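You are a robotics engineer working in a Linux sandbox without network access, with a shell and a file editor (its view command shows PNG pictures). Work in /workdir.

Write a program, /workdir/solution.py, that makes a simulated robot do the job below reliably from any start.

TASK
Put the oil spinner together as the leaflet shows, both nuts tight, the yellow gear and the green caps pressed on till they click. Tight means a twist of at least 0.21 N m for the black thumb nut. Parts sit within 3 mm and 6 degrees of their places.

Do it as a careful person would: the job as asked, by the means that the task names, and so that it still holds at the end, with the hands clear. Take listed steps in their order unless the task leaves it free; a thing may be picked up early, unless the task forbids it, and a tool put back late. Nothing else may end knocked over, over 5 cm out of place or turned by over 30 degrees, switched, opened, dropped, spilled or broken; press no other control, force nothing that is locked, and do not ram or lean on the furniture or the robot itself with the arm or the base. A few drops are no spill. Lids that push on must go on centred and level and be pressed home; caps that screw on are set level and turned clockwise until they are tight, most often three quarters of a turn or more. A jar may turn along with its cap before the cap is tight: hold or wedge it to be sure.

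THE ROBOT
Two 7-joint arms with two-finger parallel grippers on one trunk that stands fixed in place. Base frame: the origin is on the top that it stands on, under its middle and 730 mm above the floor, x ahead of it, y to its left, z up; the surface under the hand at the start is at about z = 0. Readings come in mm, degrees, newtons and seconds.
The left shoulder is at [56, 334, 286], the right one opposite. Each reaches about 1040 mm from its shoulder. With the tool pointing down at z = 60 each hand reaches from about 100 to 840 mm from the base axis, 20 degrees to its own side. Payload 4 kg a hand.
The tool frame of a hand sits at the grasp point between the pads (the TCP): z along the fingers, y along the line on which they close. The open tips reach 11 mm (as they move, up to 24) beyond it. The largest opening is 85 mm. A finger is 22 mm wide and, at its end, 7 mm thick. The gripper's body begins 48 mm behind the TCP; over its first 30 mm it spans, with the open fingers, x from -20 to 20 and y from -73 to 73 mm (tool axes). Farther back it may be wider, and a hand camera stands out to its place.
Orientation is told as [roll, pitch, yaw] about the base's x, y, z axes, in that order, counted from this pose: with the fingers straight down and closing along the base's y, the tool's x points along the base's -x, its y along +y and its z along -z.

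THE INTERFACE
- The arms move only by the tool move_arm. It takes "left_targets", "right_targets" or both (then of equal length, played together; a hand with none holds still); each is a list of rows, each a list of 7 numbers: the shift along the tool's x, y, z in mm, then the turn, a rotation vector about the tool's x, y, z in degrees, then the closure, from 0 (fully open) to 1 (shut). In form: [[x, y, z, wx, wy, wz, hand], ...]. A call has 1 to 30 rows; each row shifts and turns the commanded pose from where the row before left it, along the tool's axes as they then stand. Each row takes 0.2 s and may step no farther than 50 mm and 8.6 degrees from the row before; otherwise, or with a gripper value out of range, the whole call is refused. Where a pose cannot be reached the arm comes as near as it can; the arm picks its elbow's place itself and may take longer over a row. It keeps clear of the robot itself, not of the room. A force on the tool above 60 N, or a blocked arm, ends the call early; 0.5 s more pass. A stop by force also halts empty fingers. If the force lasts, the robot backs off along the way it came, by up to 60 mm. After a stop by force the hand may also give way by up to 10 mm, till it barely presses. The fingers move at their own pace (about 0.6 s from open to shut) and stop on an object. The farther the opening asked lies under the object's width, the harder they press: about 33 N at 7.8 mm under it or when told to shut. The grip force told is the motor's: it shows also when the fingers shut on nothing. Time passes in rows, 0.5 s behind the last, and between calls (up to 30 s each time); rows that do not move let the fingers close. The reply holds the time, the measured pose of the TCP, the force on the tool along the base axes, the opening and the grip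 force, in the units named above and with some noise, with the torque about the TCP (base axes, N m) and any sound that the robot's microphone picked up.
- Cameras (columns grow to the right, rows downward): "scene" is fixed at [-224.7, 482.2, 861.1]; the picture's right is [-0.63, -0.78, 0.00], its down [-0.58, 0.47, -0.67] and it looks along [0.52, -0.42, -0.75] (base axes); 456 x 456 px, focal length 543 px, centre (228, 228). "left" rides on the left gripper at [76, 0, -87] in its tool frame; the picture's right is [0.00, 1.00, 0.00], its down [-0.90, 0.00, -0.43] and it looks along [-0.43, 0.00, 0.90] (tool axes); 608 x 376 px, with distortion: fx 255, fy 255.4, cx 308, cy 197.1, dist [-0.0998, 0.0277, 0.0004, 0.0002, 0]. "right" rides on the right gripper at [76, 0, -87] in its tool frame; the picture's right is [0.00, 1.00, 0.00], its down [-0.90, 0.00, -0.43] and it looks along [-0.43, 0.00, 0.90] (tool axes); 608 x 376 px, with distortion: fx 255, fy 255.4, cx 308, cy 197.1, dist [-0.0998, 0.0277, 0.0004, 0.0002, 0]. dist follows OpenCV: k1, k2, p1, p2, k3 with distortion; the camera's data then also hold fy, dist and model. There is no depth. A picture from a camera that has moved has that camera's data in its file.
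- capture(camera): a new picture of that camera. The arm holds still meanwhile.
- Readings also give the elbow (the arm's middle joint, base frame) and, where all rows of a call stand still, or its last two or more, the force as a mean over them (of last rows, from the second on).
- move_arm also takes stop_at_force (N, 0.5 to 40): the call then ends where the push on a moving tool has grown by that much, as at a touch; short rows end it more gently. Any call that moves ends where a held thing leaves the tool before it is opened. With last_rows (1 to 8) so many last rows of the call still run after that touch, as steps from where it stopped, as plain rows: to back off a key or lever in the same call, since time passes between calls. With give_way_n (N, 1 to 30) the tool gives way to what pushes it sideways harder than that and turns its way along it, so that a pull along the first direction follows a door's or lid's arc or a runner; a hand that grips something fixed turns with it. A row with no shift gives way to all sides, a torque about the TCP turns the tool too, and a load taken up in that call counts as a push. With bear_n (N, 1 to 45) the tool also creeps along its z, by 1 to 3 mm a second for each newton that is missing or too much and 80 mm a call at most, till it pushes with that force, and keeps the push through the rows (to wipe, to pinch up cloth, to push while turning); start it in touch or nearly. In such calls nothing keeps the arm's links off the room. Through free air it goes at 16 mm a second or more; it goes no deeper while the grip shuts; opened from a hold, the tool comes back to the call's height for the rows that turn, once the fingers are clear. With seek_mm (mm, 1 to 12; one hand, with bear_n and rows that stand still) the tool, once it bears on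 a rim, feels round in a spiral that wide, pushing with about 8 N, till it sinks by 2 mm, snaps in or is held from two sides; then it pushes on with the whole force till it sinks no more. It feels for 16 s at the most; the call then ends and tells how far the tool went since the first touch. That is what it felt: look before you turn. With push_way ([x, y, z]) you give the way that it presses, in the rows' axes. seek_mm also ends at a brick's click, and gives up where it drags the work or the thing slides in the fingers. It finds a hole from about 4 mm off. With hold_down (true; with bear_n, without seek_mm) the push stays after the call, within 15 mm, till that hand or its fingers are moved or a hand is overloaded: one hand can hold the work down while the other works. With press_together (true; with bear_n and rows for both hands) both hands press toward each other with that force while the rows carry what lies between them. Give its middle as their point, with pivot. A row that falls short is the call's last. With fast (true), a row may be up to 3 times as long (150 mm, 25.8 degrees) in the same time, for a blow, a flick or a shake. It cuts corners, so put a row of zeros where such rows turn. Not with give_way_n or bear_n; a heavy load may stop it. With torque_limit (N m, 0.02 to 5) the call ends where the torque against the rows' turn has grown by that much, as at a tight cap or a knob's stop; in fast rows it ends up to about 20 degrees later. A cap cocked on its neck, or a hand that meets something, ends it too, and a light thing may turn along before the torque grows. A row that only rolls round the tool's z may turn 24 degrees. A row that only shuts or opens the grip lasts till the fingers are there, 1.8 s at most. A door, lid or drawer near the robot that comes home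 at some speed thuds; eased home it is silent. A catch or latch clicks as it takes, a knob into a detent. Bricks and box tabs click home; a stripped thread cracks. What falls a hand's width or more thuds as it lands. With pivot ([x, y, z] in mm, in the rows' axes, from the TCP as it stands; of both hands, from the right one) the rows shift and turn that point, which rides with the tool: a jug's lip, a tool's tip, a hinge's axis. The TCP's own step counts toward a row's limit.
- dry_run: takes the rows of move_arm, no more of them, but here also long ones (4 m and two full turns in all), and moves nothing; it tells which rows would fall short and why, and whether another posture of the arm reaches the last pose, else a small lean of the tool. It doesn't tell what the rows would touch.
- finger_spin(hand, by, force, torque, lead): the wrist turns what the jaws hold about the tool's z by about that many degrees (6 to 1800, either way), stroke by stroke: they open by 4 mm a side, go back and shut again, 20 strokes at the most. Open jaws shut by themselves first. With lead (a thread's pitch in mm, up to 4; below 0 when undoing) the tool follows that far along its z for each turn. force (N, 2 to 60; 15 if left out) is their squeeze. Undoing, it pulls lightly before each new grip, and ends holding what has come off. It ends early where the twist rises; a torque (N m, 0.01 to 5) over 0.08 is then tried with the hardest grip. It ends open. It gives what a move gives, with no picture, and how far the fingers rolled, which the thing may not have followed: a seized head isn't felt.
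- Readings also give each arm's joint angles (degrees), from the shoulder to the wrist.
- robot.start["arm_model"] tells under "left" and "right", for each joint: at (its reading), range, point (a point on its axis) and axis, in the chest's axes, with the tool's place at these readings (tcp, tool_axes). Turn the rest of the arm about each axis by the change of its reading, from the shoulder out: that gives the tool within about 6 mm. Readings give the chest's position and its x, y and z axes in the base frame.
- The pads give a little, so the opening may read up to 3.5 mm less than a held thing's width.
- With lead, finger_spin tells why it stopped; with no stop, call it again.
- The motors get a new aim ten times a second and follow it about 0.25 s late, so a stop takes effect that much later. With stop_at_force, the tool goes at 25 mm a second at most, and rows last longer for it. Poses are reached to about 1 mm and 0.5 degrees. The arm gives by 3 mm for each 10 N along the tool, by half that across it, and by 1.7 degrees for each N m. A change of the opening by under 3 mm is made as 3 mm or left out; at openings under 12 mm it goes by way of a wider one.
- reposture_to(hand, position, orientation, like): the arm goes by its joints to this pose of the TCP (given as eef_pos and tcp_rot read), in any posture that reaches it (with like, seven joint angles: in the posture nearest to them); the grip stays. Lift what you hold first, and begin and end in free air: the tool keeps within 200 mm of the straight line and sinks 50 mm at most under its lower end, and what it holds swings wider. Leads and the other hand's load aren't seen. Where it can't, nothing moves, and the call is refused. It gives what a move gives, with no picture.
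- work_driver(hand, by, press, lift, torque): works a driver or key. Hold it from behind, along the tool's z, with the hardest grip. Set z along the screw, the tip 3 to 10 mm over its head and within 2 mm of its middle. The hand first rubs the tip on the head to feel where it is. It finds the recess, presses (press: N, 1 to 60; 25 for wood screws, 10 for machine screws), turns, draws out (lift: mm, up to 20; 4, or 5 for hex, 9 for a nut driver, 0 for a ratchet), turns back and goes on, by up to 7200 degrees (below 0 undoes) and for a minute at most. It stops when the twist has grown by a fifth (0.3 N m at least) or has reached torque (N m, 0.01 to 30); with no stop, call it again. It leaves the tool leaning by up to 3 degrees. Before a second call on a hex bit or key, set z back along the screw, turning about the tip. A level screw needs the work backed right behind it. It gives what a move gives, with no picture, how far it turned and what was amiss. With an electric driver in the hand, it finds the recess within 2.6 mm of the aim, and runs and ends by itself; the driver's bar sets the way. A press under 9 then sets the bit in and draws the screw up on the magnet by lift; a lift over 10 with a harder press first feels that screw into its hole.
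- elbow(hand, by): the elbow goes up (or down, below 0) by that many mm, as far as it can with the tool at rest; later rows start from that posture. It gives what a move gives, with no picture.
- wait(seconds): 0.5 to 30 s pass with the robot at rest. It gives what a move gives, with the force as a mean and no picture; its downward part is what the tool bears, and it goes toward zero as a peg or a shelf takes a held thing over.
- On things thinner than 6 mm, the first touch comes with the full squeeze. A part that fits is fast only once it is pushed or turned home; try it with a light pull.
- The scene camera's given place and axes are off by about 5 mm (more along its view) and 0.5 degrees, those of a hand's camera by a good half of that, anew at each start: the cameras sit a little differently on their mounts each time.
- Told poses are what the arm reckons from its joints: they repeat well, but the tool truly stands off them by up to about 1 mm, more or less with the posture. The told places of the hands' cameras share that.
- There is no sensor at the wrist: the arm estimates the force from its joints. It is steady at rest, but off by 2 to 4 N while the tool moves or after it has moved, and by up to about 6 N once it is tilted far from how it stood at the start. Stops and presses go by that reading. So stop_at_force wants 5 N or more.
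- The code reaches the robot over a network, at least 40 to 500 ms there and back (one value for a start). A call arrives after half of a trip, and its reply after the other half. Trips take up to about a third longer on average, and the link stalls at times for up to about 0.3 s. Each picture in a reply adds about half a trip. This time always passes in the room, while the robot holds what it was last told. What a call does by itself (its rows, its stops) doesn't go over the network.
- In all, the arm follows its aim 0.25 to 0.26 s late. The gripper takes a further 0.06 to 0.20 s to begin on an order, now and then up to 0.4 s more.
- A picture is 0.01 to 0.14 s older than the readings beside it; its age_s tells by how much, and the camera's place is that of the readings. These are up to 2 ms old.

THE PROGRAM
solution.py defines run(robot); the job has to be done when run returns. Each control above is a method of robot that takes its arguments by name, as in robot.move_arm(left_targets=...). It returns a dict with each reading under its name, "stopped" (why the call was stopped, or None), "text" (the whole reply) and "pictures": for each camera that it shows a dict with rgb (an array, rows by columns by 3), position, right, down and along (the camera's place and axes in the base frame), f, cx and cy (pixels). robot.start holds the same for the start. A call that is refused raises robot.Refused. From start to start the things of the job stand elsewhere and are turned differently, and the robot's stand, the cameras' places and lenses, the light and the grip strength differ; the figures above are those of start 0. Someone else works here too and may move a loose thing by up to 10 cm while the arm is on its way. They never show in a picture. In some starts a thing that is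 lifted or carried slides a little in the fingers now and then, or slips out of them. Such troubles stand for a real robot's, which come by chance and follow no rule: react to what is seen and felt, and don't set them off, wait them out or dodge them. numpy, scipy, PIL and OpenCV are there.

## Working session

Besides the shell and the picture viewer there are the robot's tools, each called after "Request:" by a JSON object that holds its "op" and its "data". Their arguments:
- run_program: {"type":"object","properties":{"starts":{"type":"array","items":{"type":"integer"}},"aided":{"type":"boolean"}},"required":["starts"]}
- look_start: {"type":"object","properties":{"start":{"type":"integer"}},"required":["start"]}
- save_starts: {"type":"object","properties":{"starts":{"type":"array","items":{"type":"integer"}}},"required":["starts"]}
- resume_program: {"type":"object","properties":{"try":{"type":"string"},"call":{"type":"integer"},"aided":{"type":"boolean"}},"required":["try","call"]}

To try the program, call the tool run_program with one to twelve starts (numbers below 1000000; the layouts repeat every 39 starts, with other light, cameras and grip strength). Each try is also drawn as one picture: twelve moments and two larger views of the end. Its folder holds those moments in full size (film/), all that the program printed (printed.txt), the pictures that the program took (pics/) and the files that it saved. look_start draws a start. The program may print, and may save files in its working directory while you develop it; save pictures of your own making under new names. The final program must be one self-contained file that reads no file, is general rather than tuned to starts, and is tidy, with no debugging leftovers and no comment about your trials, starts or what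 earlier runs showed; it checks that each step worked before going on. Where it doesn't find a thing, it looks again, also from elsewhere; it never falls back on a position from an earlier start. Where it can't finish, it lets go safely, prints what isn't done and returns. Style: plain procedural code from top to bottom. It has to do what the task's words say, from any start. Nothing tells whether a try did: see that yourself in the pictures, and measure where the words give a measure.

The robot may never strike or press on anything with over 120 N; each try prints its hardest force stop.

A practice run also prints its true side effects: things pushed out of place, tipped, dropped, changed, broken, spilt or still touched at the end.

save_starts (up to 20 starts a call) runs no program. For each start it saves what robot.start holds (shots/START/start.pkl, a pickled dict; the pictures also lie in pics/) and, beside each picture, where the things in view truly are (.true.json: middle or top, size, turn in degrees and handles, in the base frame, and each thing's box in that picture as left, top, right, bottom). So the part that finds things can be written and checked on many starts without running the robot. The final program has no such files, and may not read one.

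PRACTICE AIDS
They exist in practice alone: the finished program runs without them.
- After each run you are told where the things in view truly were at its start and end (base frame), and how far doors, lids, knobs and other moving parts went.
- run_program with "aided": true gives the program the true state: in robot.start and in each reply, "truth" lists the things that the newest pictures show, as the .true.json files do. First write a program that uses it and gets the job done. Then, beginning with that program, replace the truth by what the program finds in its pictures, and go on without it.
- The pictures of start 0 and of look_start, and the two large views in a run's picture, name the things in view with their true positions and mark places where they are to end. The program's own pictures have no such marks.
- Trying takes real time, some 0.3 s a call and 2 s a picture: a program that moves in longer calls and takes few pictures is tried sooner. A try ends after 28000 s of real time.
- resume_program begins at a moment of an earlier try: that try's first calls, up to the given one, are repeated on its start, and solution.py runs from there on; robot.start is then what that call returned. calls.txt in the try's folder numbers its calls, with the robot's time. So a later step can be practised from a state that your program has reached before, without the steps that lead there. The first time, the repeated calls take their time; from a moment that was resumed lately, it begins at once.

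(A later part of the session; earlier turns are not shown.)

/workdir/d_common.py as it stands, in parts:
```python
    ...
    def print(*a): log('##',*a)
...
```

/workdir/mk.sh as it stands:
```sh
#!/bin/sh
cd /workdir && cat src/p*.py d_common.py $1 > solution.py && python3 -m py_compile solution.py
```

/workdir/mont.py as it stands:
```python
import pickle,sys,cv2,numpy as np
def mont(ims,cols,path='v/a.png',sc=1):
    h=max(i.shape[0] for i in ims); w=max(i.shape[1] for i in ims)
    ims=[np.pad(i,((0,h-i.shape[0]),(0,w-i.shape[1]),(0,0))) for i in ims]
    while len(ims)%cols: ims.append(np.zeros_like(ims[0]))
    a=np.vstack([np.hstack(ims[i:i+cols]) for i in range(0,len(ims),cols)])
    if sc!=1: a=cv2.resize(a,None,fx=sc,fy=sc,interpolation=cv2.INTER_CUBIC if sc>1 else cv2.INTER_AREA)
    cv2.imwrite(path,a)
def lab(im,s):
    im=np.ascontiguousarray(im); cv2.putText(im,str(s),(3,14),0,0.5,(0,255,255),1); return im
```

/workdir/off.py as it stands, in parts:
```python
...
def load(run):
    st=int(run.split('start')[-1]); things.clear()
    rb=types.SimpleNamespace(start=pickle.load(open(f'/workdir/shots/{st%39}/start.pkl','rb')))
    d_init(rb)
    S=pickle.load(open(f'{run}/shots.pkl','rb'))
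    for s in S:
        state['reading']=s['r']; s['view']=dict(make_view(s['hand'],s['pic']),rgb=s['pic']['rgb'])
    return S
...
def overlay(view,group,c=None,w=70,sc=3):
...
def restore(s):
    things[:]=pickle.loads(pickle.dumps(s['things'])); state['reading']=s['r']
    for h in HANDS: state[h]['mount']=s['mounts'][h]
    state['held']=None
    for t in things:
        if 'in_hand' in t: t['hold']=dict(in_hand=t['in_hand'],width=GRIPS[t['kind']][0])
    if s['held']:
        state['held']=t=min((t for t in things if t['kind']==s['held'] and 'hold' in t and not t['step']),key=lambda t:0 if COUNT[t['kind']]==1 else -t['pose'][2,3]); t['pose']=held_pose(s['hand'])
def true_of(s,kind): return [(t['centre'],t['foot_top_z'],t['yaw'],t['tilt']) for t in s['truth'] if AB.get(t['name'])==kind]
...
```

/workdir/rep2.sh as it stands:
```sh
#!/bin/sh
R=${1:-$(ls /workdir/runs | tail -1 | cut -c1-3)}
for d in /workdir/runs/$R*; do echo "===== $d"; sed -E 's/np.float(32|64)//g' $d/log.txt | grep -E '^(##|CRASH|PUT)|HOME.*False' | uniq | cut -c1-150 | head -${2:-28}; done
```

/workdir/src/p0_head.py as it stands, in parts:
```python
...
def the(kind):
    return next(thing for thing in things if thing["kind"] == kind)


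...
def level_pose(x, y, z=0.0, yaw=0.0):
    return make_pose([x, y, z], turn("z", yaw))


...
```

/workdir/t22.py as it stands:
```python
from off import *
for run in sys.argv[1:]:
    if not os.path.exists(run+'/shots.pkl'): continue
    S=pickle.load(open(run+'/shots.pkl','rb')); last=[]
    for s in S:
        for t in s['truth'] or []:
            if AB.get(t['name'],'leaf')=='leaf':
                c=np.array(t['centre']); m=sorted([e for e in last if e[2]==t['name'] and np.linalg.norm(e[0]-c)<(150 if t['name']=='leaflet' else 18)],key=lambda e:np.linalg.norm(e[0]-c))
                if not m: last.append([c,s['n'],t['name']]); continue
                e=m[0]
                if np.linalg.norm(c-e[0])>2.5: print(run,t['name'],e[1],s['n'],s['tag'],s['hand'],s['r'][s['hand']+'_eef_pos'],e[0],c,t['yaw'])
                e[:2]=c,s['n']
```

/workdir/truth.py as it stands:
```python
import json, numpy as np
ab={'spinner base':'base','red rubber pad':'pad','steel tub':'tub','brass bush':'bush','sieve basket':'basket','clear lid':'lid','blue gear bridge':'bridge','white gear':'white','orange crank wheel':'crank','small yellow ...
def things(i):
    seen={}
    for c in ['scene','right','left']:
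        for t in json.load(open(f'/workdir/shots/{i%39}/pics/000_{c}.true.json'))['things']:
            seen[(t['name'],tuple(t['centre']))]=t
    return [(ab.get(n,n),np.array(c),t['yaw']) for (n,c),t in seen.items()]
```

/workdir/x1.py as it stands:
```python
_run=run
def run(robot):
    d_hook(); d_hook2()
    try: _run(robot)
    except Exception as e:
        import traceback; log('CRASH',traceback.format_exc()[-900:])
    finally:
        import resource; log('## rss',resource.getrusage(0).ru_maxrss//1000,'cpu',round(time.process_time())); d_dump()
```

View /workdir/v/a.png

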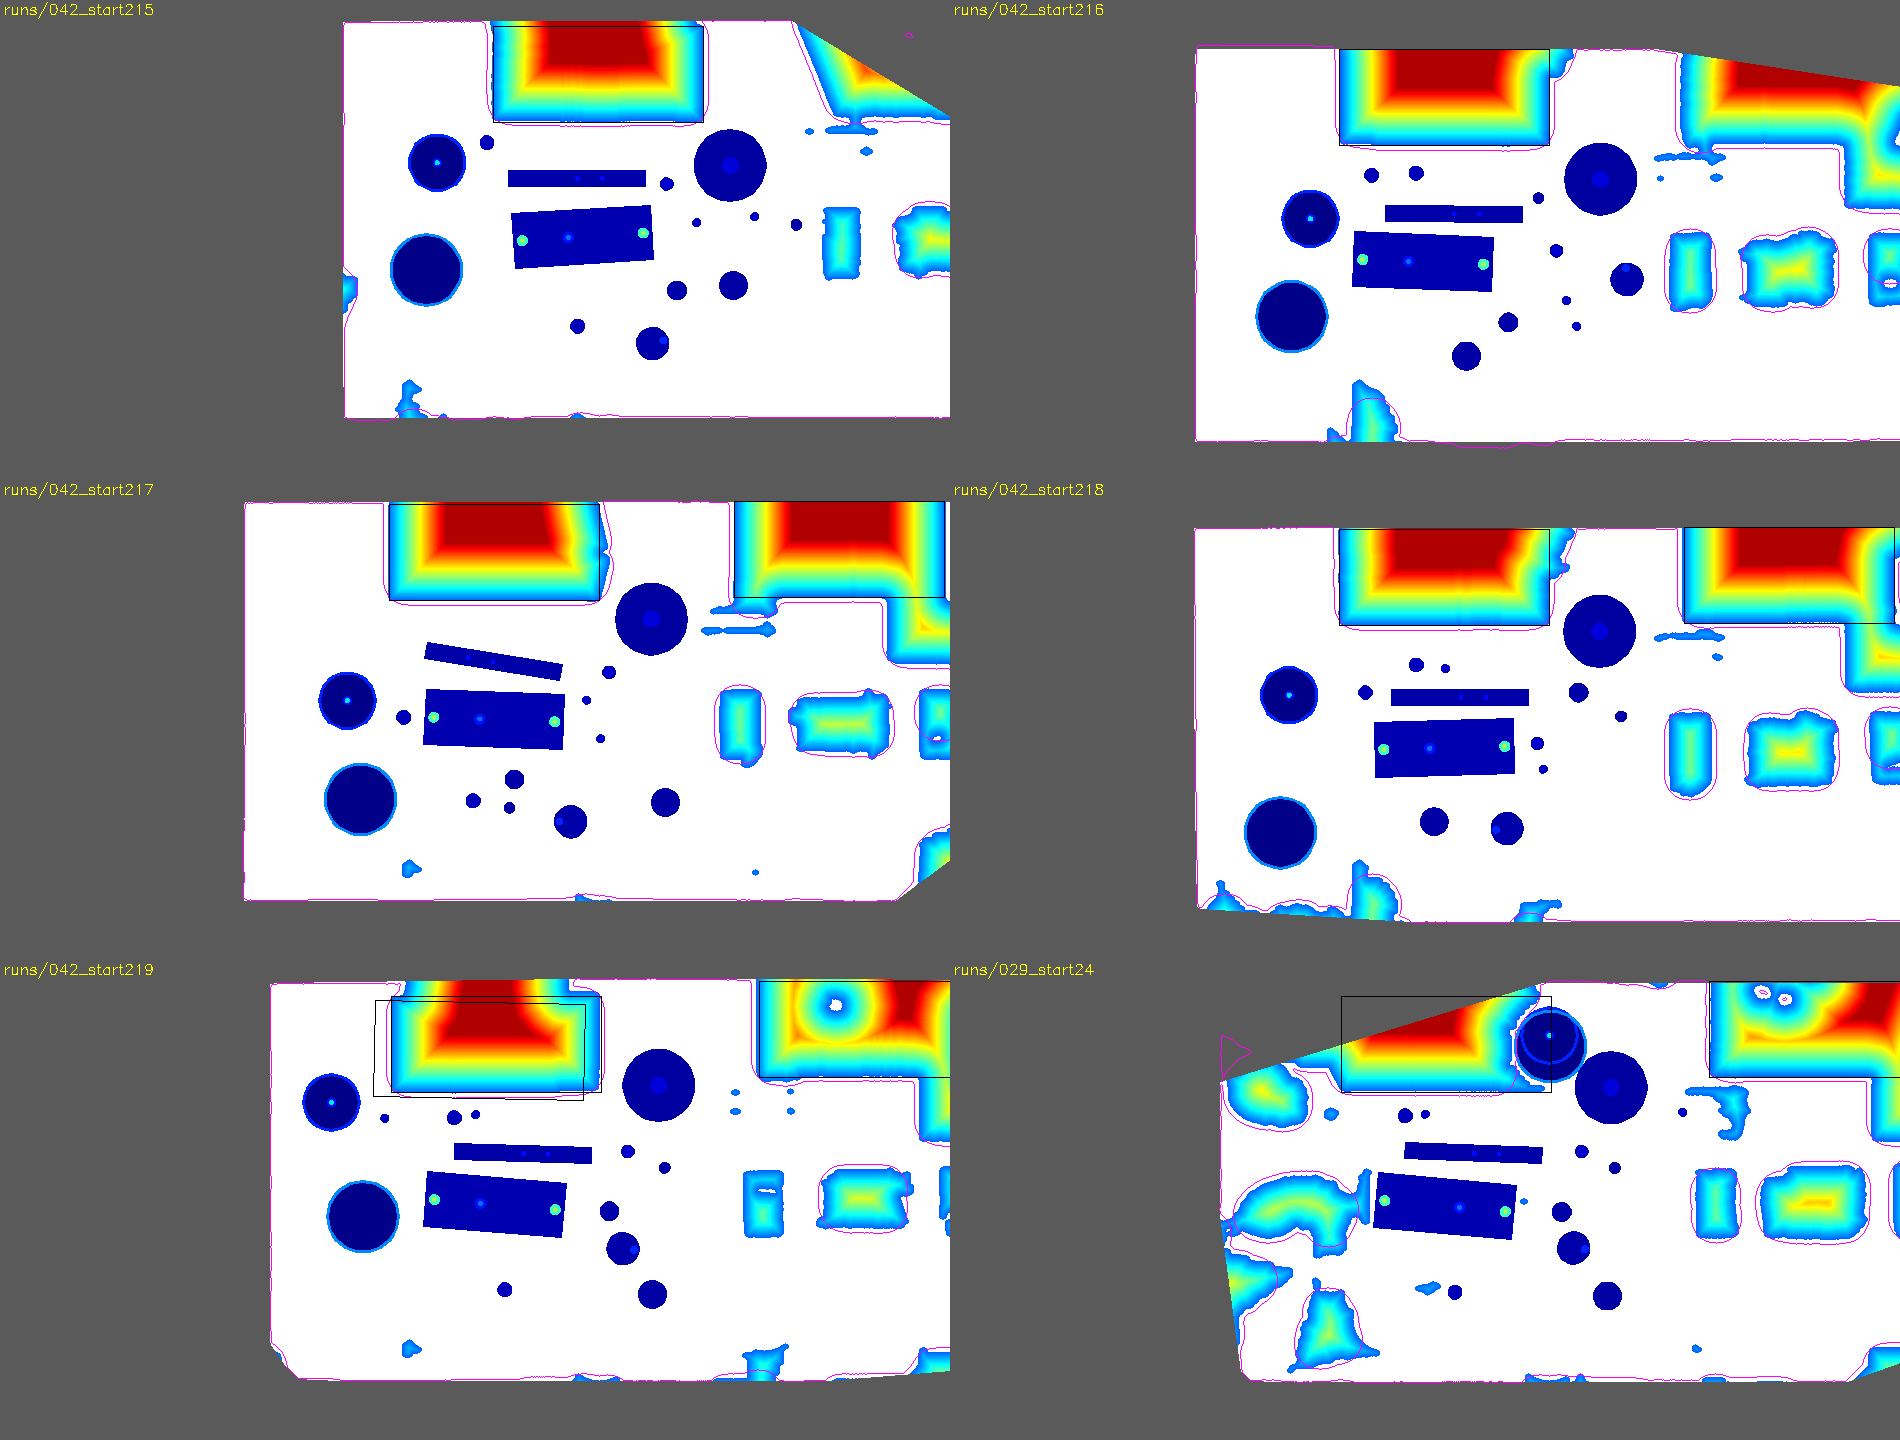

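```bash
cd /workdir; ./mk.sh x1.py
```

```text
(no output)
```

Request:
{"op": "run_program", "data": {"starts": [219,307,308,309,310,311], "aided": true}}

```text
start 219: the program ran to its end; ended at 1708 s after 781 calls; force stops 0; side effects: none; picture: runs/043_start219/film.png
truly, at the start (base frame, mm): spinner base middle [290.0, 209.0, 77.0], turned -95.0 degrees; red rubber pad middle [108.0, -112.0, 5.0], turned -99.0 degrees; steel tub middle [266.0, 476.0, 37.0], turned -60.0 degrees; brass bush middle [362.0, -131.0, 5.0], turned -11.0 degrees; sieve basket middle [497.0, 539.0, 50.0], turned 74.0 degrees; clear lid middle [523.0, -120.0, 13.0], turned 66.0 degrees; blue gear bridge middle [393.0, 152.0, 19.0], turned -92.0 degrees; white gear middle [276.0, -22.0, 6.0], turned 129.0 degrees; orange crank wheel middle [201.0, -50.0, 23.0], turned -97.0 degrees; small yellow gear middle [394.0, -62.0, 12.0], turned 101.0 degrees; black thumb nut middle [119.0, 188.0, 8.0], turned 105.0 degrees; black thumb nut middle [465.0, 292.0, 8.0], turned 156.0 degrees; green axle cap middle [464.0, 431.0, 9.0], turned -20.0 degrees; green axle cap middle [471.0, 246.0, 9.0], turned 24.0 degrees; leaflet middle [610.0, 206.0, 133.0], turned -90.0 degrees
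truly, at the end (base frame, mm): spinner base middle [290.0, 209.0, 77.0], turned -95.0 degrees; steel tub middle [292.0, 239.0, 61.0], turned -126.0 degrees; sieve basket middle [292.0, 238.0, 100.0], turned 24.0 degrees; clear lid middle [293.0, 238.0, 105.0], turned 91.0 degrees; blue gear bridge middle [290.0, 210.0, 141.0], turned -95.0 degrees; white gear middle [290.0, 209.0, 140.0], turned 34.0 degrees; orange crank wheel middle [285.0, 159.0, 157.0], turned -95.0 degrees; small yellow gear middle [292.0, 238.0, 147.0], turned 118.0 degrees; black thumb nut middle [280.0, 89.0, 142.0], turned 70.0 degrees; black thumb nut middle [300.0, 330.0, 142.0], turned -57.0 degrees; green axle cap middle [290.0, 209.0, 156.0], turned -101.0 degrees; green axle cap middle [285.0, 159.0, 156.0], turned -88.0 degrees

start 307: the program ran to its end; ended at 1539 s after 723 calls; force stops 0; side effects: none; picture: runs/043_start307/film.png
truly, at the start (base frame, mm): spinner base middle [304.0, -14.0, 77.0], turned 86.0 degrees; red rubber pad middle [167.0, 95.0, 5.0], turned 128.0 degrees; steel tub middle [244.0, 347.0, 37.0], turned 57.0 degrees; brass bush middle [502.0, -91.0, 5.0], turned -9.0 degrees; sieve basket middle [464.0, 345.0, 50.0], turned -22.0 degrees; clear lid middle [329.0, -299.0, 13.0], turned -62.0 degrees; blue gear bridge middle [405.0, 11.0, 19.0], turned -90.0 degrees; white gear middle [121.0, -55.0, 6.0], turned 0.0 degrees; orange crank wheel middle [76.0, -167.0, 23.0], turned -19.0 degrees; small yellow gear middle [474.0, 34.0, 12.0], turned 27.0 degrees; black thumb nut middle [353.0, 172.0, 8.0], turned 30.0 degrees; black thumb nut middle [479.0, 208.0, 8.0], turned -144.0 degrees; green axle cap middle [171.0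, -118.0, 9.0], turned -110.0 degrees; green axle cap middle [457.0, -90.0, 9.0], turned 47.0 degrees; leaflet middle [634.0, 10.0, 133.0], turned -90.0 degrees; long cream divider middle [508.0, -480.0, 27.0], turned -90.0 degrees
truly, at the end (base frame, mm): spinner base middle [304.0, -14.0, 77.0], turned 86.0 degrees; steel tub middle [302.0, -42.0, 61.0], turned 34.0 degrees; sieve basket middle [302.0, -43.0, 100.0], turned -90.0 degrees; clear lid middle [303.0, -42.0, 105.0], turned -66.0 degrees; blue gear bridge middle [304.0, -13.0, 141.0], turned 86.0 degrees; white gear middle [304.0, -12.0, 140.0], turned -19.0 degrees; orange crank wheel middle [307.0, 38.0, 157.0], turned 87.0 degrees; small yellow gear middle [302.0, -43.0, 147.0], turned -65.0 degrees; black thumb nut middle [312.0, 107.0, 142.0], turned 142.0 degrees; black thumb nut middle [296.0, -134.0, 142.0], turned 79.0 degrees; green axle cap middle [304.0, -12.0, 156.0], turned -94.0 degrees; green axle cap middle [307.0, 38.0, 156.0], turned 123.0 degrees

start 308: the program ran to its end; ended at 1444 s after 702 calls; force stops 0; side effects: none; picture: runs/043_start308/film.png
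truly, at the start (base frame, mm): spinner base middle [226.0, 16.0, 77.0], turned 2.0 degrees; red rubber pad middle [58.0, -184.0, 5.0], turned -56.0 degrees; steel tub middle [235.0, 296.0, 37.0], turned -113.0 degrees; brass bush middle [96.0, -93.0, 5.0], turned -160.0 degrees; sieve basket middle [435.0, 351.0, 50.0], turned -10.0 degrees; clear lid middle [433.0, -203.0, 13.0], turned -98.0 degrees; blue gear bridge middle [451.0, 43.0, 19.0], turned -86.0 degrees; white gear middle [292.0, -281.0, 6.0], turned 118.0 degrees; orange crank wheel middle [249.0, -154.0, 23.0], turned -76.0 degrees; small yellow gear middle [285.0, -355.0, 12.0], turned 174.0 degrees; black thumb nut middle [217.0, 149.0, 8.0], turned -73.0 degrees; black thumb nut middle [445.0, 238.0, 8.0], turned -180.0 degrees; green axle cap middle [349.0, 172.0, 9.0], turned 42.0 degrees; green axle cap middle [326.0, -98.0, 9.0], turned 166.0 degrees; leaflet middle [630.0, 32.0, 133.0], turned -91.0 degrees; long cream divider middle [470.0, -480.0, 27.0], turned -90.0 degrees
truly, at the end (base frame, mm): spinner base middle [226.0, 16.0, 77.0], turned 2.0 degrees; steel tub middle [198.0, 14.0, 61.0], turned 141.0 degrees; sieve basket middle [197.0, 15.0, 100.0], turned -85.0 degrees; clear lid middle [198.0, 15.0, 105.0], turned -111.0 degrees; blue gear bridge middle [227.0, 16.0, 141.0], turned 1.0 degrees; white gear middle [228.0, 17.0, 140.0], turned -165.0 degrees; orange crank wheel middle [278.0, 18.0, 157.0], turned 2.0 degrees; small yellow gear middle [197.0, 15.0, 147.0], turned 120.0 degrees; black thumb nut middle [347.0, 19.0, 142.0], turned -131.0 degrees; black thumb nut middle [105.0, 12.0, 142.0], turned -22.0 degrees; green axle cap middle [228.0, 16.0, 156.0],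 turned 54.0 degrees; green axle cap middle [278.0, 18.0, 156.0], turned -148.0 degrees

start 309: the program ran to its end; ended at 1600 s after 786 calls; force stops 0; side effects: none; picture: runs/043_start309/film.png
truly, at the start (base frame, mm): spinner base middle [305.0, 101.0, 77.0], turned -91.0 degrees; red rubber pad middle [160.0, 226.0, 5.0], turned -64.0 degrees; steel tub middle [211.0, 488.0, 37.0], turned 17.0 degrees; brass bush middle [445.0, -41.0, 5.0], turned -89.0 degrees; sieve basket middle [525.0, 454.0, 50.0], turned 157.0 degrees; clear lid middle [472.0, -207.0, 13.0], turned -3.0 degrees; blue gear bridge middle [420.0, 127.0, 19.0], turned -92.0 degrees; white gear middle [175.0, 11.0, 6.0], turned 58.0 degrees; orange crank wheel middle [289.0, -125.0, 23.0], turned -138.0 degrees; small yellow gear middle [283.0, -292.0, 12.0], turned 104.0 degrees; black thumb nut middle [170.0, 307.0, 8.0], turned 179.0 degrees; black thumb nut middle [483.0, 142.0, 8.0], turned 57.0 degrees; green axle cap middle [425.0, 336.0, 9.0], turned 117.0 degrees; green axle cap middle [364.0, -69.0, 9.0], turned -159.0 degrees; leaflet middle [634.0, 110.0, 133.0], turned -90.0 degrees; short brown divider middle [432.0, -380.0, 27.0], turned -90.0 degrees
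truly, at the end (base frame, mm): spinner base middle [305.0, 101.0, 77.0], turned -91.0 degrees; steel tub middle [306.0, 129.0, 61.0], turned -37.0 degrees; sieve basket middle [306.0, 130.0, 100.0], turned 107.0 degrees; clear lid middle [307.0, 131.0, 105.0], turned 25.0 degrees; blue gear bridge middle [306.0, 100.0, 141.0], turned -91.0 degrees; white gear middle [306.0, 100.0, 140.0], turned 41.0 degrees; orange crank wheel middle [305.0, 49.0, 157.0], turned -90.0 degrees; small yellow gear middle [306.0, 130.0, 147.0], turned -48.0 degrees; black thumb nut middle [302.0, -20.0, 142.0], turned -112.0 degrees; black thumb nut middle [308.0, 222.0, 142.0], turned -156.0 degrees; green axle cap middle [306.0, 99.0, 156.0], turned 35.0 degrees; green axle cap middle [305.0, 49.0, 156.0], turned -151.0 degrees

start 310: the program ran to its end; ended at 2444 s after 1151 calls; force stops 0; side effects: none; picture: runs/043_start310/film.png
truly, at the start (base frame, mm): spinner base middle [315.0, -103.0, 77.0], turned -90.0 degrees; red rubber pad middle [212.0, -443.0, 5.0], turned -10.0 degrees; steel tub middle [248.0, 152.0, 37.0], turned 143.0 degrees; brass bush middle [174.0, -39.0, 5.0], turned -150.0 degrees; sieve basket middle [434.0, 207.0, 50.0], turned -78.0 degrees; clear lid middle [423.0, -379.0, 13.0], turned -92.0 degrees; blue gear bridge middle [405.0, -89.0, 19.0], turned -90.0 degrees; white gear middle [496.0, -135.0, 6.0], turned -112.0 degrees; orange crank wheel middle [272.0, -330.0, 23.0], turned -12.0 degrees; small yellow gear middle [163.0, -184.0, 12.0], turned -73.0 degrees; black thumb nut middle [498.0, -1.0, 8.0], turned -118.0 degrees; black thumb nut middle [469.0, -233.0, 8.0], turned -58.0 degrees; green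 axle cap middle [535.0, 190.0, 9.0], turned 159.0 degrees; green axle cap middle [533.0, -401.0, 9.0], turned -91.0 degrees; leaflet middle [634.0, -90.0, 133.0], turned -90.0 degrees; long cream divider middle [470.0, -580.0, 27.0], turned -90.0 degrees
truly, at the end (base frame, mm): spinner base middle [315.0, -103.0, 77.0], turned -90.0 degrees; steel tub middle [315.0, -74.0, 61.0], turned 109.0 degrees; sieve basket middle [314.0, -74.0, 100.0], turned -99.0 degrees; clear lid middle [314.0, -73.0, 105.0], turned -46.0 degrees; blue gear bridge middle [315.0, -102.0, 141.0], turned -90.0 degrees; white gear middle [315.0, -103.0, 140.0], turned 158.0 degrees; orange crank wheel middle [314.0, -153.0, 157.0], turned -91.0 degrees; small yellow gear middle [314.0, -74.0, 147.0], turned 60.0 degrees; black thumb nut middle [315.0, 18.0, 142.0], turned -7.0 degrees; black thumb nut middle [315.0, -224.0, 142.0], turned -85.0 degrees; green axle cap middle [315.0, -103.0, 156.0], turned 32.0 degrees; green axle cap middle [315.0, -153.0, 156.0], turned 4.0 degrees

start 311: the program ran to its end; ended at 1679 s after 813 calls; force stops 0; side effects: none; picture: runs/043_start311/film.png
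truly, at the start (base frame, mm): spinner base middle [263.0, -5.0, 77.0], turned -83.0 degrees; red rubber pad middle [170.0, -276.0, 5.0], turned 70.0 degrees; steel tub middle [205.0, 308.0, 37.0], turned 85.0 degrees; brass bush middle [314.0, -294.0, 5.0], turned -55.0 degrees; sieve basket middle [389.0, 382.0, 50.0], turned 83.0 degrees; clear lid middle [445.0, -260.0, 13.0], turned -90.0 degrees; blue gear bridge middle [401.0, -37.0, 19.0], turned 81.0 degrees; white gear middle [222.0, -390.0, 6.0], turned -78.0 degrees; orange crank wheel middle [79.0, -166.0, 23.0], turned 68.0 degrees; small yellow gear middle [482.0, -25.0, 12.0], turned 113.0 degrees; black thumb nut middle [390.0, 150.0, 8.0], turned 104.0 degrees; black thumb nut middle [402.0, 229.0, 8.0], turned -134.0 degrees; green axle cap middle [484.0, 88.0, 9.0], turned -63.0 degrees; green axle cap middle [256.0, 201.0, 9.0], turned 23.0 degrees; leaflet middle [634.0, 10.0, 133.0], turned -90.0 degrees; long cream divider middle [470.0, -480.0, 27.0], turned -90.0 degrees
truly, at the end (base frame, mm): spinner base middle [262.0, -5.0, 77.0], turned -83.0 degrees; steel tub middle [259.0, 24.0, 61.0], turned 65.0 degrees; sieve basket middle [259.0, 24.0, 100.0], turned 13.0 degrees; clear lid middle [259.0, 24.0, 105.0], turned -75.0 degrees; blue gear bridge middle [263.0, -5.0, 141.0], turned -83.0 degrees; white gear middle [263.0, -6.0, 140.0], turned 79.0 degrees; orange crank wheel middle [269.0, -57.0, 157.0], turned -83.0 degrees; small yellow gear middle [259.0, 24.0, 147.0], turned -145.0 degrees; black thumb nut middle [248.0, 115.0, 142.0], turned 46.0 degrees; black thumb nut middle [277.0, -125.0, 142.0], turned 148.0 degrees; green axle cap middle [269.0, -56.0, 156.0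], turned 97.0 degrees; green axle cap middle [263.0, -6.0, 156.0], turned 26.0 degrees
```

```bash
cd /workdir; ./rep2.sh "" 26 | grep -v "^PUT.*lean 0" | cut -c1-135; python3 t22.py runs/043*
```

```text
===== /workdir/runs/043_start219
## LIES white 3 lean 0 sup 0.71 ev 71 col 0.99 [276.0, -22.0, -0.0] [([276.0, -22.0], 0.0, 129.0, 0)]
## yellow gear: the yellow gear is not home
## The oil spinner is together.
## rss 582 cpu 75
===== /workdir/runs/043_start307
## LIES bridge 3 lean 0 sup 0.67 ev 170 col 0.95 [420.0, -253.0, 0.0] [([421.0, -253.0], 0.0, -1.0, 0)]
## gear bridge: the right hand did not arrive (stopped in row 4 (right hand): the held thing left the tool; the commanded pose is now t
## LIES bridge 3 lean 0 sup 0.68 ev 165 col 0.96 [420.0, -253.0, -0.0] [([421.0, -253.0], 0.0, -2.0, 0)]
## The oil spinner is together.
## rss 578 cpu 128
===== /workdir/runs/043_start308
## steel tub: the steel tub is not where it was
## LIES tub 3 lean 3 sup 0.62 ev 121 col -1.00 [186.0, 239.0, 3.0] [([187.0, 239.0], 0.0, -113.0, 0)]
## LIES tub 3 lean 0 sup 0.66 ev 139 col -1.00 [280.0, 278.0, 0.0] [([278.0, 277.0], 0.0, -143.0, 0)]
## The oil spinner is together.
## rss 420 cpu 66
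===== /workdir/runs/043_start309
## LIES tub 2 lean 5 sup 0.66 ev 93 col -1.00 [211.0, 483.0, -0.0] [([211.0, 488.0], 0.0, 17.0, 0)]
## steel tub: the left hand did not arrive (stopped in row 4 (left hand): the held thing left the tool; the commanded pose is now the m
## LIES tub 2 lean 4 sup 0.68 ev 100 col -1.00 [214.0, 489.0, 2.0] [([216.0, 489.0], 0.0, 15.0, 0)]
## LIES tub 3 lean 3 sup 0.67 ev 146 col -1.00 [109.0, 155.0, 2.0] [([108.0, 154.0], 0.0, -12.0, 0)]
## LIES tub 3 lean 0 sup 0.59 ev 93 col -1.00 [107.0, 150.0, 0.0] [([106.0, 152.0], 0.0, 22.0, 0)]
## The oil spinner is together.
## rss 665 cpu 86
===== /workdir/runs/043_start310
## LIES bridge 3 lean 0 sup 0.36 ev -55 col 0.91 [344.0, 320.0, 0.0] [([348.0, 323.0], 0.0, -179.0, 0)]
## red pad: the gear bridge is not where it was
## LIES bridge 3 lean 0 sup 0.45 ev 13 col 0.97 [347.0, 327.0, -3.0] [([348.0, 323.0], 0.0, -179.0, 0)]
## LIES bridge 3 lean 115 sup 0.23 ev -133 col 0.54 [485.0, 337.0, 19.0] [([348.0, 323.0], 0.0, -179.0, 0)]
## LIES bridge 3 lean 115 sup 0.14 ev -130 col 1.00 [299.0, -41.0, 34.0] [([348.0, 323.0], 0.0, -179.0, 0)]
## LIES bridge 3 lean 0 sup 0.38 ev -38 col 0.91 [344.0, 321.0, -0.0] [([348.0, 323.0], 0.0, -179.0, 0)]
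## gear bridge: the right hand did not arrive (stopped in row 5 (right hand): the held thing left the tool; the commanded pose is now t
## LIES bridge 3 lean 0 sup 0.39 ev -30 col 0.96 [380.0, 310.0, -0.0] [([380.0, 307.0], 0.0, -169.0, 0)]
## thumb nut: the left hand did not arrive (stopped in row 12 (left hand): the held thing left the tool; the commanded pose is now the 
## LIES nut 3 lean 0 sup 0.58 ev 32 col 0.98 [415.0, -300.0, -0.0] [([415.0, -301.0], 0.0, 2.0, 0)]
## yellow gear: the left hand did not arrive (stopped in row 6 (left hand): the held thing left the tool; the commanded pose is now the
## LIES yellow 3 lean 90 sup 0.34 ev -25 col 0.33 [152.0, -181.0, 13.0] [([194.0, -82.0], -5.0, -25.0, 90)]
## LIES yellow 3 lean 110 sup 0.21 ev -58 col 0.00 [138.0, -169.0, 15.0] [([194.0, -82.0], -5.0, -25.0, 90)]
## LIES yellow 3 lean 90 sup 0.63 ev 35 col 0.70 [190.0, -92.0, 12.0] [([194.0, -82.0], -5.0, -25.0, 90)]
PUT [156.0, -140.0, 12.0] lean 90
## LIES yellow 3 lean 90 sup 0.65 ev 53 col 1.00 [155.0, -139.0, 12.0] [([156.0, -128.0], -5.0, 0.0, 90)]
## LIES yellow 3 lean 0 sup 0.64 ev 51 col 1.00 [156.0, 133.0, 0.0] [([157.0, 132.0], 0.0, 45.0, 0)]
## The oil spinner is together.
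## rss 500 cpu 302
===== /workdir/runs/043_start311
## green cap: the right hand did not arrive (stopped in row 7 (right hand): the held thing left the tool; the commanded pose is now the
## LIES cap 3 lean 90 sup 0.60 ev 27 col 1.00 [510.0, 59.0, 8.0] [([502.0, 57.0], -2.0, -76.0, 90)]
PUT [417.0, 127.0, 8.0] lean 90
## LIES cap 3 lean 90 sup 0.64 ev 36 col 1.00 [417.0, 126.0, 8.0] [([420.0, 134.0], -2.0, 148.0, 90)]
## LIES cap 3 lean 0 sup 0.62 ev 20 col 1.00 [421.0, 130.0, 0.0] [([420.0, 130.0], 0.0, 156.0, 0)]
## green cap: the green cap is not where it was
## LIES cap 3 lean 0 sup 0.63 ev 21 col 1.00 [396.0, 40.0, -0.0] [([395.0, 41.0], 0.0, 156.0, 0)]
## The oil spinner is together.
## rss 441 cpu 69
```

```bash
cd /workdir; grep -B14 -A12 "is not home" runs/043_start219/log.txt | cut -c1-210; grep -n "LIES bridge" -B3 runs/043_start310/log.txt | cut -c1-150 | head -24; cat > t26.py <<'EOF'
from off import *
S=load('runs/043_start310')
L=[s for s in S if s['tag']=='views_from' and s['things'] and abs(s['r'][s['hand']+'_eef_pos'][0]-346)<60 and abs(s['r'][s['hand']+'_eef_pos'][1]-322)<60]
print([(s['n'],s['hand'],s['r'][s['hand']+'_eef_pos'],s['mounts'][s['hand']].round(1).tolist()) for s in L])
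ims=[]
for s in L[:6]:
    restore(s); t=true_of(s,'bridge')[0]; b=the('bridge'); b['pose']=level_pose(*t[0][:2],0,t[2]); ims.append(overlay(s['view'],[b],c=(304,188),w=300,sc=1)[110:490])
mont(ims,3)
EOF
python3 t26.py
```

```text
   HOME nut True 134.0 [(np.float64(0.55), [-0.1, -0.2, 0.7]), (np.float64(0.54), [-0.1, -0.1, 1.1]), (np.float64(0.24), [0.2, 1.0, 8.0])] col 0.99 [([280.0, 89.0], 134.0, 70.0, 0)]
== STEP yellow
TAKE yellow right cost 0.5 tilt 0 w 22 open 36.0
510 t1242 lower/take r [394.3, -62.0, 30.7] F [0.4, -1.7, -1.0] op 36.3 0.0  
515 t1247 set_fingers/take r [394.5, -61.9, 28.5] F [-0.2, -2.9, -3.2] op 22.5 17.3  
     true-believed yellow [-0.1 -0.1 -0.1] tilt 0
     seen-believed [(np.float64(0.54), [-0.1, 0.1, -0.6]), (np.float64(0.49), [-0.5, 0.1, 1.1]), (np.float64(0.28), [0.7, -0.1, 8.8])] used [0. 0. 0.] col -1.00
     true-believed yellow [-1.  -0.1  0.3] tilt 1
     seen-believed [(np.float64(0.56), [-0.2, 0.3, -0.2]), (np.float64(0.54), [-0.9, 0.3, 0.8]), (np.float64(0.42), [0.6, -0.1, 9.3])] used [0. 0. 0.] col -1.00
524 t1262 lower/slide_on r [292.8, 239.7, 164.8] F [0.1, -1.0, -0.4] op 22.5 17.8 z=136.3 ['stopped in row 19 (right hand): FORCE']
525 t1266 lower/put_on r [293.8, 240.6, 158.9] F [0.3, -2.7, 10.9] op 22.1 18.1 z=130.4 
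526 t1267 set_fingers/let_go r [293.7, 240.2, 158.6] F [0.5, -1.3, -0.7] op 34.4 0.1 z=130.1 
   INSPECT right [([290.1, 209.7], -94.8, np.float64(0.67)), ([290.0, 210.3], -94.83, np.float64(0.6))]
   HOME yellow True 135.0 [(np.float64(0.62), [-0.1, -0.7, 1.6]), (np.float64(0.63), [-0.1, -0.7, 1.8]), (np.float64(0.61), [-0.1, -0.7, 2.1])] col 0.76 [([292.0, 238.0], 136.0, 117.0, 0)]
## yellow gear: the yellow gear is not home
== STEP yellow
539 t1286 set_fingers/make_fast r [318.0, 236.3, 214.9] F [-0.9, -0.8, -0.6] op 0.0 17.4  
546 t1300 lower/make_fast r [292.2, 238.6, 183.2] F [1.3, -1.4, -0.2] op 0.0 12.1  
547 t1305 lower/make_fast r [293.0, 240.3, 182.0] F [-2.5, -7.0, 25.2] op 0.0 12.1  ['heard: snap']
   INSPECT right [([290.3, 209.7], -94.72, np.float64(0.67)), ([290.2, 210.2], -94.84, np.float64(0.6))]
   HOME yellow True 135.0 [(np.float64(0.63), [-0.1, -0.6, 0.4]), (np.float64(0.63), [-0.1, -0.6, 0.7]), (np.float64(0.3), [-1.4, -0.4, 9.5])] col 0.85 [([292.0, 238.0], 135.0, 117.0, 0)]
## yellow gear: the yellow gear is not home
== STEP yellow
560 t1324 set_fingers/make_fast r [317.7, 236.7, 215.0] F [-1.2, -1.5, -2.8] op 0.0 17.7  
562 t1333 lower/make_fast r [293.2, 238.8, 182.8] F [-1.0, -2.6, -1.0] op 0.0 18.0  
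563 t1338 lower/make_fast r [294.4, 240.5, 181.9] F [-2.6, -7.2, 26.0] op 0.0 11.8  
   INSPECT right [([290.3, 209.8], -94.77, np.float64(0.67)), ([290.2, 210.2], -94.84, np.float64(0.59))]
   HOME yellow True 135.0 [(np.float64(0.63), [-0.1, -0.3, 0.0]), (np.float64(0.63), [-0.1, -0.4, 0.2]), (np.float64(0.24), [1.2, -0.5, 10.0])] col 0.78 [([292.0, 238.0], 135.0, 118.0, 0)]
## yellow gear: the yellow gear is not home
== STEP yellow
574 t1354 set_fingers/make_fast r [268.4, 240.7, 215.1] F [0.1, -1.7, -1.8] op 0.0 18.1  
580 t1367 lower/make_fast r [292.7, 239.2, 183.1] F [-1.3, -1.0, -0.9] op 0.0 17.5  
581 t1372 lower/make_fast r [293.5, 240.9, 181.8] F [-2.1, -6.3, 25.6] op 0.0 12.3  
   INSPECT right [([290.0, 209.8], -94.76, np.float64(0.64)), ([290.0, 210.3], -94.85, np.float64(0.6))]
   HOME yellow True 135.0 [(np.float64(0.64), [-0.1, -0.5, 0.2]), (np.float64(0.64), [-0.1, -0.5, 0.4]), (np.float64(0.39), [-2.2, -0.4, 6.1])] col 0.85 [([292.0, 238.0], 135.0, 118.0, 0)]
## yellow gear: the yellow gear is not home
== STEP yellow
593 t1390 set_fingers/make_fast r [318.0, 236.7, 215.0] F [-1.6, -1.6, -2.7] op 0.0 16.4  
599 t1407 lower/make_fast r [292.4, 239.6, 183.0] F [0.3, -1.4, -0.4] op 0.0 16.8  
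600 t1412 lower/make_fast r [293.7, 241.0, 181.8] F [-2.5, -5.9, 26.9] op 0.0 11.9  
   INSPECT right [([290.3, 209.7], -94.76, np.float64(0.66)), ([290.2, 210.1], -94.84, np.float64(0.62))]
   HOME yellow True 135.0 [(np.float64(0.64), [-0.1, -0.5, 0.5]), (np.float64(0.63), [-0.1, -0.6, 0.7]), (np.float64(0.37), [-2.0, -0.4, 6.5])] col 0.85 [([292.0, 238.0], 135.0, 118.0, 0)]
## yellow gear: the yellow gear is not home
== STEP yellow
615 t1442 set_fingers/make_fast l [370.3, 280.4, 320.0] F [1.8, 0.8, 1.1] op 0.0 17.6  
621 t1454 lower/make_fast l [292.6, 238.9, 183.4] F [1.3, 0.5, 1.2] op 0.0 18.4  
622 t1458 lower/make_fast l [293.8, 238.6, 181.8] F [0.7, 0.2, 1.6] op 0.0 17.6  ['stopped in row 16 (left hand): FORCE']
   INSPECT left [([289.1, 209.9], -94.89, np.float64(0.67)), ([289.1, 210.4], -94.98, np.float64(0.6))]
   HOME yellow True 135.0 [(np.float64(0.66), [0.0, -0.7, 0.2]), (np.float64(0.64), [0.1, -0.6, 0.6]), (np.float64(0.6), [0.2, -0.6, 1.4])] col 0.79 [([292.0, 238.0], 135.0, 118.0, 0)]
== STEP white
TAKE white left cost 1.0 tilt 0 w 34 open 48.0
641 t1486 lower/take l [275.4, -21.8, 27.8] F [0.0, -0.5, -0.1] op 48.3 0.0  
646 t1491 set_fingers/take l [275.1, -21.8, 25.4] F [1.0, 1.5, 1.5] op 34.0 22.1  
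     true-believed white [0.  0.3 0.6] tilt 0
     seen-believed [(np.float64(0.79), [-0.1, 0.1, 0.1]), (np.float64(0.79), [-0.8, 0.1, 0.9]), (np.float64(0.28), [0.9, 0.0, 9.9])] used [0. 0. 0.] col -1.00
20-PUT [348.0, 324.0, 0.0] lean 0
21-105 t211 lower/set_down r [346.3, 323.2, 40.9] F [0.1, -0.2, -1.0] op 8.0 25.0 z=-0.3 ['stopped in row 17 (right hand): FORCE']
22-106 t213 set_fingers/let_go r [346.3, 323.3, 41.1] F [-0.7, -0.4, 0.5] op 20.4 0.1 z=-0.1 
23:## LIES bridge 3 lean 0 sup 0.36 ev -55 col 0.91 [344.0, 320.0, 0.0] [([348.0, 323.0], 0.0, -179.0, 0)]
24-## red pad: the gear bridge is not where it was
25-LOCATE bridge 0.79 [346.0, 324.0, -0.0] -178 [([348.0, 323.0], 0.0, -179.0, 0)] [0.32, 0.11]
26:## LIES bridge 3 lean 0 sup 0.45 ev 13 col 0.97 [347.0, 327.0, -3.0] [([348.0, 323.0], 0.0, -179.0, 0)]
27:## LIES bridge 3 lean 115 sup 0.23 ev -133 col 0.54 [485.0, 337.0, 19.0] [([348.0, 323.0], 0.0, -179.0, 0)]
28:## LIES bridge 3 lean 115 sup 0.14 ev -130 col 1.00 [299.0, -41.0, 34.0] [([348.0, 323.0], 0.0, -179.0, 0)]
29-LOCATE bridge 0.78 [346.0, 325.0, -0.0] -178 [([348.0, 323.0], 0.0, -179.0, 0)] [0.18, 0.1]
30:## LIES bridge 3 lean 0 sup 0.38 ev -38 col 0.91 [344.0, 321.0, -0.0] [([348.0, 323.0], 0.0, -179.0, 0)]
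--
112-## gear bridge: the right hand did not arrive (stopped in row 5 (right hand): the held thing left the tool; the commanded pose is now the measured
113-482 t965 set_fingers/let_go r [414.7, 279.9, 56.3] F [-1.4, -0.5, 0.3] op 44.0 0.0 z=31.0 
114-LOCATE bridge 0.79 [380.0, 306.0, -0.0] -168 [([380.0, 307.0], 0.0, -169.0, 0)] [0.26, 0.11]
115:## LIES bridge 3 lean 0 sup 0.39 ev -30 col 0.96 [380.0, 310.0, -0.0] [([380.0, 307.0], 0.0, -169.0, 0)]
[(113, 'left', [324.8, 316.7, 98.2], [0.0, 0.0, 0.0, 0.0, 0.0, 0.0]), (119, 'left', [361.0, 304.2, 98.1], [0.0, 0.0, 0.0, 0.0, 0.0, 0.0]), (123, 'left', [371.3, 318.1, 98.1], [0.0, 0.0, 0.0, 0.0, 0.0, 0.0]), (128, 'left', [371.3, 318.4, 280.4], [0.0, 0.0, 0.0, 0.0, 0.0, 0.0]), (132, 'left', [332.0, 305.8, 279.7], [0.0, 0.0, 0.0, 0.0, 0.0, 0.0]), (135, 'left', [329.5, 306.0, 98.6], [0.0, 0.0, 0.0, 0.0, 0.0, 0.0]), (141, 'left', [366.3, 312.6, 98.1], [0.0, 0.0, 0.0, 0.0, 0.0, 0.0]), (146, 'left', [322.3, 316.3, 98.1], [0.0, 0.0, 0.0, 0.0, 0.0, 0.0]), (177, 'left', [371.3, 279.9, 320.4], [0.0, 0.0, 0.0, 0.0, 0.0, 0.0]), (182, 'left', [369.5, 279.6, 320.1], [0.0, 0.0, 0.0, 0.0, 0.0, 0.0]), (237, 'left', [322.7, 318.9, 98.7], [0.0, 0.0, 0.0, 0.0, 0.0, 0.0]), (243, 'left', [358.8, 304.9, 97.8], [0.0, 0.0, 0.0, 0.0, 0.0, 0.0]), (247, 'left', [370.4, 320.4, 98.1], [0.0, 0.0, 0.0, 0.0, 0.0, 0.0]), (493, 'left', [397.0, 296.7, 279.4], [0.0, 0.0, 0.0, 0.0, 0.0, 0.0]), (501, 'left', [367.6, 285.7, 98.5], [0.0, 0.0, 0.0, 0.0, 0.0, 0.0]), (507, 'left', [403.7, 306.2, 97.6], [0.0, 0.0, 0.0, 0.0, 0.0, 0.0]), (513, 'left', [359.2, 318.3, 97.4], [0.0, 0.0, 0.0, 0.0, 0.0, 0.0]), (516, 'left', [401.0, 297.8, 148.1], [0.0, 0.0, 0.0, 0.0, 0.0, 0.0]), (522, 'left', [367.7, 331.9, 148.0], [0.0, 0.0, 0.0, 0.0, 0.0, 0.0]), (526, 'left', [366.5, 289.0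, 147.7], [0.0, 0.0, 0.0, 0.0, 0.0, 0.0]), (531, 'left', [391.9, 331.6, 267.2], [0.0, 0.0, 0.0, 0.0, 0.0, 0.0]), (789, 'left', [369.4, 280.2, 320.2], [-2.5, 0.7, -5.0, 0.2, -0.2, 0.0]), (796, 'left', [370.6, 280.8, 320.0], [-2.5, 0.7, -5.0, 0.2, -0.2, 0.0])]
```

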